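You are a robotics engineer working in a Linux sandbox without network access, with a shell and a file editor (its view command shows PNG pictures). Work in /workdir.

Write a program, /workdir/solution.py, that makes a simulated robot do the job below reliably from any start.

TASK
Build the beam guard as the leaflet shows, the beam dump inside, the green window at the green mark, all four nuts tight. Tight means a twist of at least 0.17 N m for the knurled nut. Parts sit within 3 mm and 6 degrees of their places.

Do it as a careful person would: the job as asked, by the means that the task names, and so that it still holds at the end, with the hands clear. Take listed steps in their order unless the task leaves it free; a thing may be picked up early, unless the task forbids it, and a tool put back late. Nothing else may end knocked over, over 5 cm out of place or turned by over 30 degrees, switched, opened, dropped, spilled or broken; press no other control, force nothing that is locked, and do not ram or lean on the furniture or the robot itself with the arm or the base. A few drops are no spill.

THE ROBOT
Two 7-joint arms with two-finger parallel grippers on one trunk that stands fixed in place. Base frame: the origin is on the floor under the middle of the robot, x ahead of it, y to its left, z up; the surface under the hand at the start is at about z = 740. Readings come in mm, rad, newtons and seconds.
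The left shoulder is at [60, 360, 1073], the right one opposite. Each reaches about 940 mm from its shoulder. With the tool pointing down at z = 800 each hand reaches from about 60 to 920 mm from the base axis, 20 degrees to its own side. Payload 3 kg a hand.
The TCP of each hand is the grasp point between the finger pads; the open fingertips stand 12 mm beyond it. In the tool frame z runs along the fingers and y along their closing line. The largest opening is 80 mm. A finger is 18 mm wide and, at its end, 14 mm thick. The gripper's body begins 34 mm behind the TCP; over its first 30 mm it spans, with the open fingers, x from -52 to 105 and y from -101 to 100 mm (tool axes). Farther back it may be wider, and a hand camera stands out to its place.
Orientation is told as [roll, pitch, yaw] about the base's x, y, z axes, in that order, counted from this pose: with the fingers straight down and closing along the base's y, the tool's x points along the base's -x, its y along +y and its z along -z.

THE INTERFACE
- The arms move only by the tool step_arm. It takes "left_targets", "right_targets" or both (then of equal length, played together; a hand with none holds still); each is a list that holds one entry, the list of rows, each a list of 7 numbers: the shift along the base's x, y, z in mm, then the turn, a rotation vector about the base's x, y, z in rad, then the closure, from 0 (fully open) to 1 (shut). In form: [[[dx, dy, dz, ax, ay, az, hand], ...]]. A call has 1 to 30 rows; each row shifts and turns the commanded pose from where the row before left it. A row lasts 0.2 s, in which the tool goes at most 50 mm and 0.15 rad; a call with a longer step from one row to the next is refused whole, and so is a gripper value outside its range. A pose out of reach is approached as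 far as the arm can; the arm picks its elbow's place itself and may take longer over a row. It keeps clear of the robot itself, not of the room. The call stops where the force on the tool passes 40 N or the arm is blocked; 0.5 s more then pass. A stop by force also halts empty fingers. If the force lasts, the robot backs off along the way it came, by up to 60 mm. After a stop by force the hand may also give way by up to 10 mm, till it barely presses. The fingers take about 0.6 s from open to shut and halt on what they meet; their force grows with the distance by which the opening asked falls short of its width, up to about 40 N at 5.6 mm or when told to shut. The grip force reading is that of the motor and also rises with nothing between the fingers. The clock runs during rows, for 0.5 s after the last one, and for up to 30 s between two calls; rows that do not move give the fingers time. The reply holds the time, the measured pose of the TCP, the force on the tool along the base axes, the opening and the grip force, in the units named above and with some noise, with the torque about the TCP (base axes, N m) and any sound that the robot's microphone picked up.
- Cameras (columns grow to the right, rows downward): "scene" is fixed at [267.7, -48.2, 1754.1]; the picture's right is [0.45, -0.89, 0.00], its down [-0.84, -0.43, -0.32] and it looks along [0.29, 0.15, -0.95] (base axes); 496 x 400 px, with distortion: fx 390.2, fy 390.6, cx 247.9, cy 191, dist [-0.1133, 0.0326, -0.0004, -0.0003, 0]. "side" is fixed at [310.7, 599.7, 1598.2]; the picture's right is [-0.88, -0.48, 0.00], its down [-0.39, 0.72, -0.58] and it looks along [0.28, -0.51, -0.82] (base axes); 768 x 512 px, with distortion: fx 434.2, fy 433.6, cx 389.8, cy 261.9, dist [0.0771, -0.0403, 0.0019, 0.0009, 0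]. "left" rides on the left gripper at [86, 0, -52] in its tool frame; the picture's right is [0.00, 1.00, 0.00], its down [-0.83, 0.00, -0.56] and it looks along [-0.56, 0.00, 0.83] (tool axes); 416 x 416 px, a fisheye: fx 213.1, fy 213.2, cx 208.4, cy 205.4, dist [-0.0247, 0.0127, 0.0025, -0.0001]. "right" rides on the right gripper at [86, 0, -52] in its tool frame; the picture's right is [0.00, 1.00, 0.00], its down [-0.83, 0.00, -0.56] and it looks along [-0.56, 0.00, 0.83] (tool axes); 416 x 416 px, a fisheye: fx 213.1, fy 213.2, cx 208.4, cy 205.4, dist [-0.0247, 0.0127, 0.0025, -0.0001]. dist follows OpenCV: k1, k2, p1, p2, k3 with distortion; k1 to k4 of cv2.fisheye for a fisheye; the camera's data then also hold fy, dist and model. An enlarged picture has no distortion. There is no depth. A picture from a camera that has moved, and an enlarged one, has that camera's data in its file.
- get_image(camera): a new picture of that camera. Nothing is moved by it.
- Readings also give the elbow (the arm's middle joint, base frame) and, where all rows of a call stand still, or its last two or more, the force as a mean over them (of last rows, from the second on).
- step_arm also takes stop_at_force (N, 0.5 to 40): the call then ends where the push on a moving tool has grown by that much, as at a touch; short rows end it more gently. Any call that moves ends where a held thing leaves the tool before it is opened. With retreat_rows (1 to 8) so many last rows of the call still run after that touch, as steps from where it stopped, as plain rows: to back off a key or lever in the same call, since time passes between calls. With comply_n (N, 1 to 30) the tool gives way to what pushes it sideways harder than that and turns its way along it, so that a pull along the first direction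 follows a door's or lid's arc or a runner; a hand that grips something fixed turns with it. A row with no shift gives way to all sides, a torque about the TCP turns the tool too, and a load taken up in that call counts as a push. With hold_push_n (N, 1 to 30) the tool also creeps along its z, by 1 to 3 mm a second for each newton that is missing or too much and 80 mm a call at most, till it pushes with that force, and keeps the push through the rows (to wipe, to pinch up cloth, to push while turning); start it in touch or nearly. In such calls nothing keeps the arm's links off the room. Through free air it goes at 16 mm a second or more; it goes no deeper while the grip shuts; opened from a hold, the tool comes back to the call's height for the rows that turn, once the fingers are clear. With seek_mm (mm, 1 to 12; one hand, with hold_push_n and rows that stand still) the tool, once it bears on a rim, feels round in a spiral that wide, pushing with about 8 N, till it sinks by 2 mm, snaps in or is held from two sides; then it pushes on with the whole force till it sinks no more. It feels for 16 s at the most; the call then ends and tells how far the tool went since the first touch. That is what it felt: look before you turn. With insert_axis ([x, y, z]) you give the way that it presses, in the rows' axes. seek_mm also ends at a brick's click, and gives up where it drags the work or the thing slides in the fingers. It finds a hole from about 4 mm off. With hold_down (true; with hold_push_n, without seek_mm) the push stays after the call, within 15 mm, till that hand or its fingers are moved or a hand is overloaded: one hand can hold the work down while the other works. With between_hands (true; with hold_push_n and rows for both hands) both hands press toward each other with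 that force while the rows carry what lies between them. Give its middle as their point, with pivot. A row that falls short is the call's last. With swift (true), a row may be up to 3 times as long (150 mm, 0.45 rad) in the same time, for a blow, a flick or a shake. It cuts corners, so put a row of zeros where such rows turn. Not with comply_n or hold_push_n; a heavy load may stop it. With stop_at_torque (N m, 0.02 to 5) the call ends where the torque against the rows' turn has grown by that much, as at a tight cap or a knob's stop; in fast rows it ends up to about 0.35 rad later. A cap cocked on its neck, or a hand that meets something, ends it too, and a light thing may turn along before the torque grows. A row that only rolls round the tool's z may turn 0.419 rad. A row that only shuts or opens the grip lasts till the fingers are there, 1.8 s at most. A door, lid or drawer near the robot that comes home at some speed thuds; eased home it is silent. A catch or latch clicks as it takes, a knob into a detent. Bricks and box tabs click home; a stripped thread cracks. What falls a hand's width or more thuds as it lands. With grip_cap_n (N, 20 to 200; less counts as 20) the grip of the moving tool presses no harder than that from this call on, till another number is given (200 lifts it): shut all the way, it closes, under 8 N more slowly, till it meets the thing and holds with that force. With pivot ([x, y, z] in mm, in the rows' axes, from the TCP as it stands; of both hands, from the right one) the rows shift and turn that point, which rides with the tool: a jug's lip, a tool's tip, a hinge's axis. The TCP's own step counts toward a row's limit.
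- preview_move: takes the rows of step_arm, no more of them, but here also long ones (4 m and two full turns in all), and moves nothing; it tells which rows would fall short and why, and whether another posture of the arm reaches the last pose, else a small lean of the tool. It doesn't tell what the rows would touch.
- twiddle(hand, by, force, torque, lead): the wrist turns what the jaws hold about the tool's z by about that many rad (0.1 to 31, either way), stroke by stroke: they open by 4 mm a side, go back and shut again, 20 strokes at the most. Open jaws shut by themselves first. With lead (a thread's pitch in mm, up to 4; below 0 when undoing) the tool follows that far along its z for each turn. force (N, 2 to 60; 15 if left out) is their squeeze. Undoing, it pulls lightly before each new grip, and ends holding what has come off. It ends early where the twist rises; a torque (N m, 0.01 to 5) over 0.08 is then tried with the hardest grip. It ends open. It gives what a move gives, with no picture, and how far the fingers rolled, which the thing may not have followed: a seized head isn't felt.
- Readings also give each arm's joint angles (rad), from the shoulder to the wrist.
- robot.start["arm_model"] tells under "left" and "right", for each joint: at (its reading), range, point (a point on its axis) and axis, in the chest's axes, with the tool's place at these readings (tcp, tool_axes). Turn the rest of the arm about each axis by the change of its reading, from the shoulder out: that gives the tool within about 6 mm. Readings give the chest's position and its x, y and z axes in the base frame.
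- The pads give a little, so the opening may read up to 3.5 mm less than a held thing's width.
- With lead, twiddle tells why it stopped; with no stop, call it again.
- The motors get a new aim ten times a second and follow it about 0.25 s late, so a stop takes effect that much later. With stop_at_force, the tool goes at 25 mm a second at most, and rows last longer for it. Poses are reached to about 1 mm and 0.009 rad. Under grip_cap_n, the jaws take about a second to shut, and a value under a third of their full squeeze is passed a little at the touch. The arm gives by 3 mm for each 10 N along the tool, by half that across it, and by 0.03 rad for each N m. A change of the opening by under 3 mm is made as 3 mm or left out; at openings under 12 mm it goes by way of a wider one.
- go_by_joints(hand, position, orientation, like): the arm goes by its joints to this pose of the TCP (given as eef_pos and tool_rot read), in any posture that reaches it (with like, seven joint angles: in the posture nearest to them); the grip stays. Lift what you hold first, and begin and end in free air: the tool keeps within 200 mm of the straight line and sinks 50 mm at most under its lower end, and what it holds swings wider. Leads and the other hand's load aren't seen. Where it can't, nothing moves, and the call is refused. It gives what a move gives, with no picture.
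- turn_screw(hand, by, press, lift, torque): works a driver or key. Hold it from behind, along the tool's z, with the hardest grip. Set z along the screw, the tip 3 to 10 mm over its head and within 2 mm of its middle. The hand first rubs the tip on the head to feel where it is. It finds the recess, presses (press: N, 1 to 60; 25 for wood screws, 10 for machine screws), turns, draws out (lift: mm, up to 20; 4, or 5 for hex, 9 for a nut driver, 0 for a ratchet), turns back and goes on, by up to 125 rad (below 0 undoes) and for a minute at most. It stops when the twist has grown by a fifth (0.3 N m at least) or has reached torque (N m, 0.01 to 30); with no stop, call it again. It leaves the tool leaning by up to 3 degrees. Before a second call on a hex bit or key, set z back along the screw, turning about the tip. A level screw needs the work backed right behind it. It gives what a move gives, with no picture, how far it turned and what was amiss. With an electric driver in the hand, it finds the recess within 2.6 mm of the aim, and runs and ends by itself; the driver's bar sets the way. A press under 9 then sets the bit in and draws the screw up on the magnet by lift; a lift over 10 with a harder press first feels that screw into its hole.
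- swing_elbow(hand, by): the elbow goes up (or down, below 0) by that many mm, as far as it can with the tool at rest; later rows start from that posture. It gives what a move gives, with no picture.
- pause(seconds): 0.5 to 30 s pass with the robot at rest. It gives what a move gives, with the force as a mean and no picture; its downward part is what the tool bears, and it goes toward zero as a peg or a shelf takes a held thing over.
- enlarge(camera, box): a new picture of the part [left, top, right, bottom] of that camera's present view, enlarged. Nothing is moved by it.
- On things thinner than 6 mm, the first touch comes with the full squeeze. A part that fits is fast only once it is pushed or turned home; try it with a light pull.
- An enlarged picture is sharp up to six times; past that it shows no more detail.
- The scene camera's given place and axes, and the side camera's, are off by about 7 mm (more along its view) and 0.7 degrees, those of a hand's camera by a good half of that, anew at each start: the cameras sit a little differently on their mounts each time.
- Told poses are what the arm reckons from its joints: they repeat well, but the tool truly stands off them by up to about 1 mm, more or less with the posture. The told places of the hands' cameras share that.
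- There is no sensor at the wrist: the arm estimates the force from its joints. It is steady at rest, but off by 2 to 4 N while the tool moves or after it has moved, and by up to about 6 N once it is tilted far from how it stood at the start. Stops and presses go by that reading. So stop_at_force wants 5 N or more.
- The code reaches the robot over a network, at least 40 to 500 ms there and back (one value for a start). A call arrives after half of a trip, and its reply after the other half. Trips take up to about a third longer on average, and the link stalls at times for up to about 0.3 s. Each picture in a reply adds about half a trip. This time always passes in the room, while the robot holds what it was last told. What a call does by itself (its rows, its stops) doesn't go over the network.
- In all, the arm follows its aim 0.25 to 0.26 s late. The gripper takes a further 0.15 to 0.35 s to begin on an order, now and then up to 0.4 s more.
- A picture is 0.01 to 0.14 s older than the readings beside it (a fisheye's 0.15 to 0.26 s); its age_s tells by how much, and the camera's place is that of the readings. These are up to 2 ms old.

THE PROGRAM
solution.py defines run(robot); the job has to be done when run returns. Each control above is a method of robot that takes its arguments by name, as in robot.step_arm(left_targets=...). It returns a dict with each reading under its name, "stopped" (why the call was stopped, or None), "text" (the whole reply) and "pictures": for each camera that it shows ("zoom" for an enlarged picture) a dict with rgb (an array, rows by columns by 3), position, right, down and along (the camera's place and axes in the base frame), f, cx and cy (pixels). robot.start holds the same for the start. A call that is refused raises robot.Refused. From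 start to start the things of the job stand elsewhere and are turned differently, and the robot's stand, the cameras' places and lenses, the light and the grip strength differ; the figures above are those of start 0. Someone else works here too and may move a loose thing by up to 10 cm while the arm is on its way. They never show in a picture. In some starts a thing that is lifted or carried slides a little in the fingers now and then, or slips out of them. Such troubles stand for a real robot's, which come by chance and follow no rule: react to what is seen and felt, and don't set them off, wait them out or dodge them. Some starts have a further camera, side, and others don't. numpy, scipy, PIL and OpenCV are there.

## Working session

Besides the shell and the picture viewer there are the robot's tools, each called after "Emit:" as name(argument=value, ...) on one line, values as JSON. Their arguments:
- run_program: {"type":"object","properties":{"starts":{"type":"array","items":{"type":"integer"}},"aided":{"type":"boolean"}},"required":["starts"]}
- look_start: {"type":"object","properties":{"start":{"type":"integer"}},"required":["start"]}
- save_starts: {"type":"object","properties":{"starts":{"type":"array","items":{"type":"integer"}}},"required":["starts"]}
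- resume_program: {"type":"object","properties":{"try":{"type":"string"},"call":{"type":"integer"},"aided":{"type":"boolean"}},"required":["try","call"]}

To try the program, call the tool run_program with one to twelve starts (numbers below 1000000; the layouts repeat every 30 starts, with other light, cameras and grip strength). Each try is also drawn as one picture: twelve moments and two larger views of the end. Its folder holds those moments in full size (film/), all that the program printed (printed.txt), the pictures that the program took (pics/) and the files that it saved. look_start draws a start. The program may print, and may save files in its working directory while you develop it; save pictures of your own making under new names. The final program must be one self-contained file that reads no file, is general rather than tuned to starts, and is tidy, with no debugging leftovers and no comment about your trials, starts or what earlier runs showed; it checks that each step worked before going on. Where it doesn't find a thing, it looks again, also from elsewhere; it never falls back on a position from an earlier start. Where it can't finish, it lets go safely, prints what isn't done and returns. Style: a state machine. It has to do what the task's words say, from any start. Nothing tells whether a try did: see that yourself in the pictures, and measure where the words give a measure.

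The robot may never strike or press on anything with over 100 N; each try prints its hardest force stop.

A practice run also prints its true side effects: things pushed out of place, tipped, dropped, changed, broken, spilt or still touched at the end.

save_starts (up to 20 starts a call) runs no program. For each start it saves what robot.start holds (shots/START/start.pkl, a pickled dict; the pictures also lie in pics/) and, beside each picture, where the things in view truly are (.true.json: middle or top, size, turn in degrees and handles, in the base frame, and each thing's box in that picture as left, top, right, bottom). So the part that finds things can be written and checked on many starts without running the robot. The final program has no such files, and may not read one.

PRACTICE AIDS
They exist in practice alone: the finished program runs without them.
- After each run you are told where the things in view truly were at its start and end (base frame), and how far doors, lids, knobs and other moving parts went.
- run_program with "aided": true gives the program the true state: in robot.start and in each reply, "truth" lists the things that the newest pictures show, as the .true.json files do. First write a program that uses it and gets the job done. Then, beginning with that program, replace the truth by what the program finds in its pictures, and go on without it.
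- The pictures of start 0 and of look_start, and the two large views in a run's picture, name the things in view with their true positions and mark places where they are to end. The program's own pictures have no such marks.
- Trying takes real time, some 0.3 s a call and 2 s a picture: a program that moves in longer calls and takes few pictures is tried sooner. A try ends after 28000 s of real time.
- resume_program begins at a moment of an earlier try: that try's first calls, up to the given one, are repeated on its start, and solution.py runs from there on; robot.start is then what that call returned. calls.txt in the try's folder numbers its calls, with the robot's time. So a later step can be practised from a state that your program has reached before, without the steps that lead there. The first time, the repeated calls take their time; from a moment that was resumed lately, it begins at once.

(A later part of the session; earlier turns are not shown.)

```bash
cd /workdir && sed -n 1,260p src/g_job.py
```

```text
# ---------------------------------------------------------------- the job

OVERHEAD = TABLE + 157      # above this, only the leaflets and the wall are in the way
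LOOKOUT = TABLE + 240
NUDGES = [(0, 0), (0, 0), (0, 0.9), (0, -0.9), (1.3, 0), (-1.3, 0), (2.5, 0), (-2.5, 0), *product((1.3, -1.3), (1.7, -1.7))]
SEATED = 3.5                # a part that is seen higher than this over its place is not home
PATIENCE = 60               # the effort that may be spent without progress: 1 for a plan, 5 for a survey


class State(Enum):
    SURVEY = auto()
    SEARCH = auto()
    PLAN = auto()
    PULL = auto()
    DRAG = auto()
    PICK = auto()
    SET_DOWN = auto()
    INSERT = auto()
    CHECK = auto()
    TIGHTEN = auto()
    RECOVER = auto()
    DONE = auto()


class Job:
    def __init__(self, robot):
        self.robot = robot
        self.arms = [Arm(robot, "left"), Arm(robot, "right")]
        self.bench = Bench()
        self.planner = Planner(self.bench, self.arms)
        self.errand = None
        self.unchecked = None       # the errand whose part may be in its seat now
        self.leads = []             # missing parts, each at a place where it may be
        self.sighted_by = None      # the arm that measured the base last
        self.tightened = dict.fromkeys(STEPS[-1], 0)     # how often in a row each nut was found tight
        self.to_run = {seat: 2 * np.pi * (seat.thread + 0.1) for seat in STEPS[-1]}
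        self.surveys = 0
        self.pulls = []             # where the base stood before each pull

    def run(self):
        state, record, stalled = State.SURVEY, 0, 0
        while state is not State.DONE and stalled < PATIENCE:
            try:
                state = getattr(self, state.name.lower())()
            except (Setback, self.robot.Refused) as trouble:
                print(f"{state.name}: {trouble}")
                state = State.RECOVER
            progress = len(self.bench.fitted) + sum(self.tightened.values())
            stalled = 0 if progress > record else stalled + {State.PLAN: 1, State.RECOVER: 1, State.SURVEY: 5}.get(state, 0)
            record = max(record, progress)
        self.finish()

    # ------------------------------------------------ getting about

    def travel(self, arm, goal, leeway=0.0):
        """Goes up and across, as low as is clear, and ends over the goal."""
        def room_along(route):
            poses = [pose for a, b in zip(route[1:], route[2:]) for pose in arm.path(a, b, 20, 0.2)]
            return min(12, *(clearance(apply(pose, skin), solids) for pose in poses))

        skin, solids = arm.skin(), self.bench.solids()
        floor = OVERHEAD - min((skin @ pose[2, :3]).min() for pose in (arm.aim, goal))
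        end = at_height(goal, max(floor, goal[2, 3]))
        routes = [[arm.aim, *(arm.within_reach(at_height(pose, max(z, pose[2, 3]))) for pose in (arm.aim, end)), end]
                  for z in (floor, max(floor, TABLE + 290), TABLE + 390)]
        route = max(routes, key=room_along)
        for pose in route[1:-1]:
            if norm(pose - arm.aim) > 1 and norm(pose - end) > 0.01:
                arm.move(pose, leeway=30)
        arm.move(end, rest=2, leeway=leeway)

    def park(self, arm):
        place = frame(400, 590 * arm.outward, TABLE + 360)
        if apart(arm.pose, place) > 60:
            self.travel(arm, place, 50)
            arm.unwind()

    def clear_way(self, arm):
        for other in self.arms:
            if other is not arm or other.wound:
                self.park(other)

    def look_out(self, arm, hand, height=LOOKOUT):
        """Takes the hand, upright, to a height over a pose, or as near as it reaches."""
        self.travel(arm, arm.within_reach(frame(*hand[:2, 3], height, yaw_of(hand))), 40)

    # ------------------------------------------------ measuring

    def calibrate(self, arm):
        base, views = at_height(self.bench.base, PLATE_TOP), []
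        self.clear_way(arm)
        for roll, aside in ((2.0, 0), (0.7, 60), (0.7, -60), (-0.7, 0), (-2.0, 0)):
            yaw = arm.middle_yaw(base) + roll * arm.outward
            self.look_out(arm, frame(*base[:3, 3], yaw) @ frame(30, aside), TABLE + 280)
            views.append(arm.look(apply(base, corners((88, 88, 0))), 20))
        mount, base, support = fit_mount(views, base_shape, base)
        if support < 0.4:
            raise Setback("the base is not where it was seen")
        arm.mount, arm.calibrated, self.bench.base, self.sighted_by = mount, True, base, arm

    def sight_base(self, arm, detail=None, fitted=None):
        """Measures the base anew from where the hand is, with a close view of the given point."""
        bench = self.bench
        views = [arm.look(Thing(BASE, bench.base).corners(), 10)]
        if detail is not None:
            views.append(arm.look(detail[None], 22))
        pose, support = best(bench.fit_base(views, bench.base, (*wide, 6, 4, *FINE), fitted) for wide in ((), (20, 10)))
        if support < 0.35:
            raise Setback("the base is not where it was seen")
        bench.base, self.sighted_by = pose, arm

    def sight_rod(self, arm, place):
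        """Measures the tip of the rod at a place from two sides, and corrects the base by it."""
        bench = self.bench
        rod = bench.base @ frame(*place[:2, 3])
        tip = apply(rod, [[0, 0, ROD_TOP - 6]])
        views = [arm.look(tip, 16)]
        self.step_aside(arm, 45)
        views.append(arm.look(tip, 16))
        solids = solids_of(bench.guard()[1:])
        pose, support = best(fit(views, rod_shape, rod @ frame(*shift), (3, 3, 1.5, 0, 0, 0), FINE, solids)
                             for shift in ((0, 0), *product((2, -2), repeat=2)))
        if support < 0.4:
            raise Setback("a rod is not where it was seen")
        bench.base = frame(*(pose - rod)[:3, 3]) @ bench.base

    def sight_load(self, arm, bumped):
        """Measures how far the held part has slid in the fingers and, if it hangs askew or was bumped, how it has swung.
        A pane is seen edge on, which does not show a swing."""
        kind, hold = arm.load.kind, inv(self.errand.grip)
        view = arm.look(Thing(kind, arm.pose @ arm.load.pose).corners(), 15)
        view.screen = arm.solids(load=False)
        found, turn = [], 0.01 if kind.period else 0
        for slid in (0, 4, 8, 12, 16):
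            pose, support = fit([view], kind.shape, raised(view.hand @ hold, -slid), (0.02, 0.5, 6, 0.004, 0.001, turn), FINE)
            found.append((pose, support - 0.003 * slid))
        swung = (bumped or tilt_of(hold) > 0.3) and not kind.rack
        for slid, swing in product((0, 8), (-0.3, -0.12, 0, 0.12, 0.3) if swung else ()):
            start = raised(view.hand @ frame(pitch=swing) @ hold, -slid)
            pose, support = fit([view], kind.shape, start, (4, 0.5, 6, 0.005, 0.1, turn), (5, *FINE))
            found.append((pose, 0.72 * support))
        pose, support = best(found)
        if support < 0.6 * kind.sure:
            raise Setback(f"the {kind.name} does not sit in the fingers as it should")
        arm.load.pose = inv(view.hand) @ pose

    def view_loose(self, errand, gap):
        """Looks at the errand's part from two places over it, with the fingers opened for it."""
        arm, points = errand.arm, errand.thing.corners()
        self.look_out(arm, errand.origin @ errand.grip)
        arm.open_to(gap)
        first = arm.look(points, 20)
        self.step_aside(arm, 70)
        return [first, arm.look(points, 20)]

    def sight_loose(self, errand, views, reaches):
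        """Measures the errand's part. Tells whether it lies as planned; if it is gone, it is to be searched for."""
        bench, thing, kind = self.bench, errand.thing, errand.thing.kind
        solids = bench.solids([thing])
        pose, support = measure(views, kind, thing.pose, reaches, solids)
        _, latest = fit(views[-1:], kind.shape, pose, spread_of(kind, 0.5, 0.5, 0, 0), reaches[-1:], solids)
        if support < kind.sure + 0.14 or latest < kind.sure or not plausible(views, Thing(kind, pose), solids):
            print(f"The {kind.name} is not where it was seen.")
            bench.loose.remove(thing)
            bench.vain.append(thing)
            self.leads.append(thing)
            return False
        thing.pose, planned = pose, errand.origin
        errand.origin = kind.like(pose, planned)
        return norm((errand.origin - planned)[:3, 3]) < 5 and angle_between(errand.origin, planned) < 0.15

    def step_aside(self, arm, distance):
        """Moves the hand sideways for a second angle of view, to the side with more reach."""
        sides = [arm.aim @ frame(0, side * distance) for side in (1, -1)]
        self.travel(arm, max(sides, key=lambda pose: min(arm.slack(pose), 50) - abs(pose[0, 3] - 500) / 99), distance / 2)

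    def sight_seat(self, arm, seat, guess):
        """Measures a part on the base from two places over it. Gives its pose on the base, or None if it is not there."""
        bench = self.bench
        if seat.kind is not ROOF:
            self.sight_base(arm, fitted={**bench.fitted, seat: guess})
        part = Thing(seat.kind, bench.base @ guess)
        top = part.corners()[part.corners()[:, 2] > part.pose[2, 3] - 40]
        views = [arm.look(top, 15)]
        self.step_aside(arm, 80)
        views.append(arm.look(top, 15))
        solids, spread = solids_of(bench.guard_without(seat)), spread_of(seat.kind, 2, 6, 0, 0.04)
        pose, support = best(fit(views, seat.kind.shape, raised(part.pose, up), spread, FINE, solids) for up in (0, -3, 5))
        return inv(bench.base) @ pose if support > seat.kind.sure else None

    # ------------------------------------------------ states

    def survey(self):
        """Looks over the bench from four places, which differ each time."""
        bench, shots, known = self.bench, [], self.bench.loose
        dx, dy = 50 * np.sin(2.0 * self.surveys), 60 * np.sin(1.3 * self.surveys)
        self.surveys += 1
        for x, arm in product((436, 680), self.arms):
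            self.look_out(arm, frame(x + dx, 215 * arm.outward + dy), TABLE + 390)
            shots.append((arm, arm.overview()))
        views = [view for _, view in shots]
        if not bench.leaflets:
            bench.find_leaflets(views)
        bench.find_base(views)
        self.sighted_by = None
        for arm in self.arms:
            if not arm.calibrated:
                self.calibrate(arm)
        for arm, view in shots:
            view.pose = view.hand @ arm.mount
        if not bench.fitted:
            bench.find_leaflets(views)
        bench.map_room(views)
        bench.find_parts(views)
        self.leads = [thing for thing in known if all(apart(thing.pose, other.pose) > 20 for other in bench.loose)]
        for kind in filter(bench.lacking, PARTS):
            self.leads += bench.strays(views, kind, AREA, 0.15)[:bench.lacking(kind) + 1]
        return State.PLAN

    def search(self):
        """Looks from four sides round a place where a missing part may be."""
        bench, lead, views = self.bench, self.leads.pop(0), []
        x, y, _ = lead.middle
        place = frame(x, y, TABLE + 300)
        arm = min(self.arms, key=lambda arm: abs(norm(place[:2, 3] - arm.shoulder[:2]) - 480))
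        self.clear_way(arm)
        arm.open_to(80)
        for roll in (2.2, 0.75, -0.75, -2.2):
            self.look_out(arm, place @ frame(yaw=arm.middle_yaw(place) + roll * arm.outward) @ frame(-90), place[2, 3])
            views.append(arm.overview())
        found = bench.strays(views, lead.kind, (x - 220, y - 220, x + 220, y + 220), lead.kind.sure)
        bench.loose += found[:1]
        if not found:
            bench.vain.append(lead)
            self.leads = [other for other in self.leads if other.kind is not lead.kind or apart(other.pose, lead.pose) > 60]
        return State.PLAN

    def plan(self):
        bench, self.errand = self.bench, None
        self.leads = [lead for lead in self.leads if bench.lacking(lead.kind)]
        if self.unchecked:
            return State.CHECK
        if self.leads:
            return State.SEARCH
        if len(self.pulls) < 4 and not bench.fitted and (distance := self.planner.pull_needed(self.pulls)):
            self.errand = self.planner.shifting(self.planner.in_front_of_base(distance))
            return State.PICK if self.errand else State.PULL
        if any(seat in bench.fitted and not rounds for seat, rounds in self.tightened.items()):
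            return State.TIGHTEN
        for step in STEPS:
            if seats := [seat for seat in step if seat not in bench.fitted]:
                self.errand = self.planner.next_errand(seats)
                if self.errand is None:
                    return self.reconsider(seats[0].kind)
                return State.DRAG if self.errand.dragged else State.PICK
        return State.TIGHTEN if min(self.tightened.values()) < 2 else State.DONE

    def reconsider(self, kind):
        """When no part of this kind can be taken, has those searched for that were only seen from afar."""
        self.leads = [thing for thing in self.bench.loose if thing.kind is kind and not thing.examined]
```

```bash
cd /workdir && sed -n 260,503p src/g_job.py; cat mk.sh
```

```text
        self.leads = [thing for thing in self.bench.loose if thing.kind is kind and not thing.examined]
        if not self.leads:
            self.planner.cramped = not self.bench.lacking(kind)
            raise Setback(f"no {kind.name} is to be had")
        self.bench.loose = [thing for thing in self.bench.loose if thing not in self.leads]
        return State.SEARCH

    def pull(self):
        """Draws the bare base into reach with the shut fingers in its round pocket."""
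        bench = self.bench
        start, distance = bench.base, self.planner.pull_needed(self.pulls)
        hands = [at_height(start, PLATE_TOP + 3.5) @ turn for turn in QUARTERS]
        _, *rods = Thing(BASE, start).solids()
        solids = bench.solids(guard=[]) + rods
        arm, hand = min(product(self.arms, hands), key=lambda pair: self.planner.strain(*pair, 0, 40, solids))
        self.clear_way(arm)
        self.look_out(arm, hand)
        self.sight_base(arm)
        hand = bench.base @ inv(start) @ hand
        arm.open_to(0)
        arm.move(raised(hand, 20), step=12)
        self.pulls.append(bench.base)
        if arm.feel(hand, 7) > 6:
            raise Setback("the fingers missed the pocket")
        arm.move(frame(-distance - 10) @ hand, step=3, stop_at_force=30)
        arm.move(frame(9, 0, 6) @ arm.aim)
        bench.base, self.planner.cramped = frame(*(arm.pose - hand)[:2, 3]) @ bench.base, False
        self.look_out(arm, arm.aim)
        arm.open_to(80)
        self.sight_base(arm)
        return State.PLAN

    def drag(self):
        """Slides a lying post along the bench under the fingertips."""
        errand, arm, post = self.errand, self.errand.arm, self.errand.thing
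        self.clear_way(arm)
        if not self.sight_loose(errand, self.view_loose(errand, SPAN), COARSE):
            return State.PLAN
        hand = errand.origin @ errand.grip
        self.travel(arm, hand)
        if arm.feel(raised(hand, 15), 14, step=12) > 3 or not 1 < arm.feel(raised(hand, -8), 6) < 16:
            raise Setback("the fingertips did not come down on the post")
        hand = arm.pose
        arm.move(raised(hand, -4))
        arm.move(errand.target @ inv(errand.origin) @ arm.aim, step=5, turn=0.05, stop_at_force=20)
        post.pose, post.shifted = at_height(arm.pose, hand[2, 3]) @ inv(hand) @ post.pose, False
        self.planner.failed.append(errand.target @ errand.grip)
        arm.move(raised(arm.aim, 30), step=10)
        return State.PLAN

    def pick(self):
        errand, bench = self.errand, self.bench
        arm, thing, kind = errand.arm, errand.thing, errand.thing.kind
        self.clear_way(arm)
        if errand.seat and (self.sighted_by is not arm or kind is ROOF):
            self.look_out(arm, frame(*bench.base[:3, 3], yaw_of(errand.target @ errand.grip)))
            self.sight_base(arm)
        views = self.view_loose(errand, kind.opening)
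        if not self.sight_loose(errand, views, COARSE):
            return State.PLAN
        near = backed(errand.origin @ errand.grip, 45)
        self.travel(arm, near)
        if arm.feel(near, 14, step=12) > 3:
            raise Setback("the hand met something on its way down")
        arm.settle(near)
        if not self.sight_loose(errand, [views[1], arm.look(thing.corners(), 10)], FINE):
            return State.PLAN
        hand = errand.origin @ errand.grip
        arm.settle(backed(hand, min(kind.depth + 20 + 15 * thing.tipped, 45)))
        if arm.feel(hand, 7) > 3:
            raise Setback(f"the fingers met something beside the {kind.name}")
        errand.grip = inv(errand.origin) @ arm.pose
        arm.open_to(0)
        if not arm.holds(kind):
            raise Setback(f"the fingers did not close on the {kind.name}")
        bench.loose.remove(thing)
        arm.load = Thing(kind, inv(errand.grip))
        arm.move(raised(arm.aim, 30), step=8)
        return State.INSERT if errand.seat else State.SET_DOWN

    def put(self, arm, aim, entry, nudges, bumped=False):
        """Lowers the held part to the pose that aim gives, feeling round for the way in. Tells whether it got there, or for
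        a pane, far enough into its slots to slide home."""
        for missed, offset in enumerate(nudges):
            target = aim(missed)
            self.sight_load(arm, bumped or missed > 0)
            hand = target @ frame(*offset) @ inv(arm.load.pose)
            arm.move(raised(hand, entry + 10), step=12)
            arm.settle(raised(hand, entry + 5))
            above = arm.feel(raised(hand, -3), 7) - 3
            if above < (0.65 * entry if arm.load.kind.rack else min(entry / 2, 9)):
                return True
            print(f"The {arm.load.kind.name} stops {above:.0f} mm over its place.")
            if offset is not nudges[-1]:
                arm.move(raised(arm.aim, max(entry + 10 - above, 10)), step=10)
        return False

    def let_go(self, arm):
        arm.open_to(arm.load.kind.opening)
        arm.move(backed(arm.aim, 30), step=10)

    def put_loose(self, arm, target, bumped=False):
        def aim(_):
            self.travel(arm, target @ inv(arm.load.pose))
            return target

        thing = Thing(arm.load.kind, target, shifted=True)
        self.put(arm, aim, 25, NUDGES[1:4], bumped)
        self.let_go(arm)
        if tilt_of(target) < thing.kind.rights + 0.1:
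            thing.pose = frame(*thing.middle[:2], thing.kind.top, yaw_of(target))
        self.bench.loose.append(thing)

    def set_down(self):
        self.put_loose(self.errand.arm, raised(self.errand.target, -3))
        return State.PLAN

    def insert(self):
        def aim(missed):
            by_rod = seat.kind is NUT or (seat.kind is POST and missed)
            self.travel(arm, raised(bench.base @ place, 170 if by_rod and seat.kind is POST else 0) @ inv(arm.load.pose))
            if seat.kind is not ROOF:
                self.sight_base(arm, apply(bench.base, [*place[:2, 3], ROD_TOP - 5]) if seat.kind is POST else None)
            if by_rod:
                self.sight_rod(arm, place)
            return bench.base @ place

        bench, arm, seat, place = self.bench, self.errand.arm, self.errand.seat, self.errand.place
        if not self.put(arm, aim, seat.entry, NUDGES[:1] if seat.kind.rack else NUDGES):
            raise Setback(f"the {seat.kind.name} does not go in")
        self.unchecked = self.errand
        self.let_go(arm)
        return State.CHECK

    def check(self):
        """Looks whether the part is in its seat. If it sits badly it counts as loose, to be taken again."""
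        errand, bench = self.unchecked, self.bench
        arm, seat = errand.arm, errand.seat
        guess = seat.kind.like(raised(seat.pose, seat.thread), errand.place)
        self.clear_way(arm)
        self.look_out(arm, bench.base @ guess @ errand.grip)
        pose = self.sight_seat(arm, seat, guess)
        self.unchecked = None
        if pose is None:
            self.leads.insert(0, Thing(seat.kind, bench.base @ guess))
            return State.PLAN
        error = untwist(inv(guess) @ pose)
        if norm(error[:2]) < 4 and error[2] < SEATED and abs(error[5]) < 0.09:
            bench.fitted[seat] = pose
        else:
            bench.loose.append(Thing(seat.kind, bench.base @ pose))
        return State.PLAN

    def tighten(self):
        """Screws a nut down. It counts as tight if it withstands the twist and is seen to sit on the roof."""
        bench = self.bench
        seat = min((seat for seat in self.tightened if seat in bench.fitted), key=self.tightened.get)
        solids = bench.solids(guard=bench.guard_without(seat))
        nut = bench.base @ bench.fitted[seat]
        arm, sweep = max(((arm, self.planner.sweep(arm, nut, solids)) for arm in self.arms),
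                         key=lambda pair: len(pair[1]) + 6 * (pair[0] is self.sighted_by))
        if len(sweep) < 3:
            raise Setback("there is no room to turn a nut")
        self.clear_way(arm)
        self.look_out(arm, sweep[0], OVERHEAD + 30)
        arm.open_to(NUT.opening)
        self.sight_nut(arm, seat, 0)
        nut = bench.base @ bench.fitted[seat]
        first = raised(frame(*nut[:3, 3], yaw_of(sweep[0])), 2)
        stroke = arm.roll(sweep[0]) - arm.roll(sweep[-1])
        self.travel(arm, first)
        arm.settle(raised(first, 20))
        if arm.feel(first, 7) > 3:
            raise Setback("the fingers met something beside the nut")
        left = max(nut[2, 3] - (bench.base @ seat.pose)[2, 3], 0)
        withstood = self.screw(arm, seat, first, stroke, left)
        self.look_out(arm, arm.aim, OVERHEAD + 30)
        self.sight_nut(arm, seat, left)
        tight = withstood and bench.fitted[seat][2, 3] < seat.pose[2, 3] + SEATED
        self.tightened[seat] = self.tightened[seat] + 1 if tight else 0
        return State.PLAN

    def screw(self, arm, seat, first, stroke, left):
        """Turns a nut stroke by stroke and follows it down. As the twist reading is coarse, the nut first runs the whole
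        length of its thread. Tells whether it then withstood the twist twice in a row."""
        held, turned, gently = 0, 0.0, True
        while held < 2 and turned < 2 * np.pi * (left + 2.5):
            arm.move(raised(first, -min(turned / (2 * np.pi), left)))
            arm.open_to(0)
            if not arm.holds(NUT):
                raise Setback("the fingers did not close on the nut")
            start, running = arm.roll(arm.pose), self.to_run[seat] > 0.1
            if running:
                arm.move(arm.aim @ frame(yaw=-min(stroke, self.to_run[seat])), turn=0.41)
            else:
                angle, pace = (min(stroke, 1.2), 0.06) if gently else (stroke, 0.41)
                limit = float(np.clip(0.01 * arm.squeeze, 0.2, 0.25))
                gently = arm.move(arm.aim @ frame(yaw=-angle), turn=pace, stop_at_torque=limit)
            given = start - arm.roll(arm.pose)
            turned, held = turned + given, held + 1 if gently and given < 0.5 and not running else 0
            self.to_run[seat] -= given
            arm.open_to(NUT.opening)
            arm.move(arm.aim @ frame(yaw=start - arm.roll(arm.aim)), turn=0.41)
        return held == 2

    def sight_nut(self, arm, seat, sunk):
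        pose = self.sight_seat(arm, seat, raised(self.bench.fitted[seat], -sunk))
        if pose is None:
            raise Setback("a nut is not to be seen on its rod")
        self.bench.fitted[seat] = pose

    def recover(self):
        """Puts back what is still held, notes where a part fell, and takes the hands up."""
        errand, fallen = self.errand, None
        for arm in self.arms:
            if arm.load and arm.holds(arm.load.kind):
                self.put_loose(arm, errand.origin, bumped=True)
            if arm.load:
                fallen = Thing(arm.load.kind, arm.pose @ arm.load.pose)
                self.leads += [fallen, errand.thing]
            if arm.closure == 1:
                arm.open_to(max(arm.gap + 14, 18))
            self.park(arm)
            arm.open_to(80)
        if fallen:
            self.unchecked = errand if errand.seat and apart(fallen.pose, errand.target) < 25 else None
            return State.PLAN
        if errand:
            self.planner.failed += [errand.origin @ errand.grip, errand.target @ errand.grip]
        self.errand = None
        return State.SURVEY

    def finish(self):
        try:
            self.recover()
        except (Setback, self.robot.Refused) as trouble:
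            print(f"The hands could not be cleared: {trouble}")
        undone = [f"{seat.kind.name} not fitted" for seat in SEATS if seat not in self.bench.fitted]
        undone += ["nut not tight" for seat, rounds in self.tightened.items() if seat in self.bench.fitted and not rounds]
        print("Not done: " + ", ".join(undone) if undone else "The beam guard is built and its nuts are tight.")


def run(robot):
    Job(robot).run()
cd /workdir/src; cat a_*.py b_*.py c_*.py d_*.py e_*.py f_*.py g_*.py $1 | sed "s/^MODE=0/MODE=${2:-0}/" > ../solution.py; python3 -c "import sys; sys.path.insert(0,'/workdir'); import solution"
```

```bash
cd /workdir && sh mk.sh z_dev.py 0 && awk 'length>128' src/[a-g]_*.py
```

```text
(no output)
```

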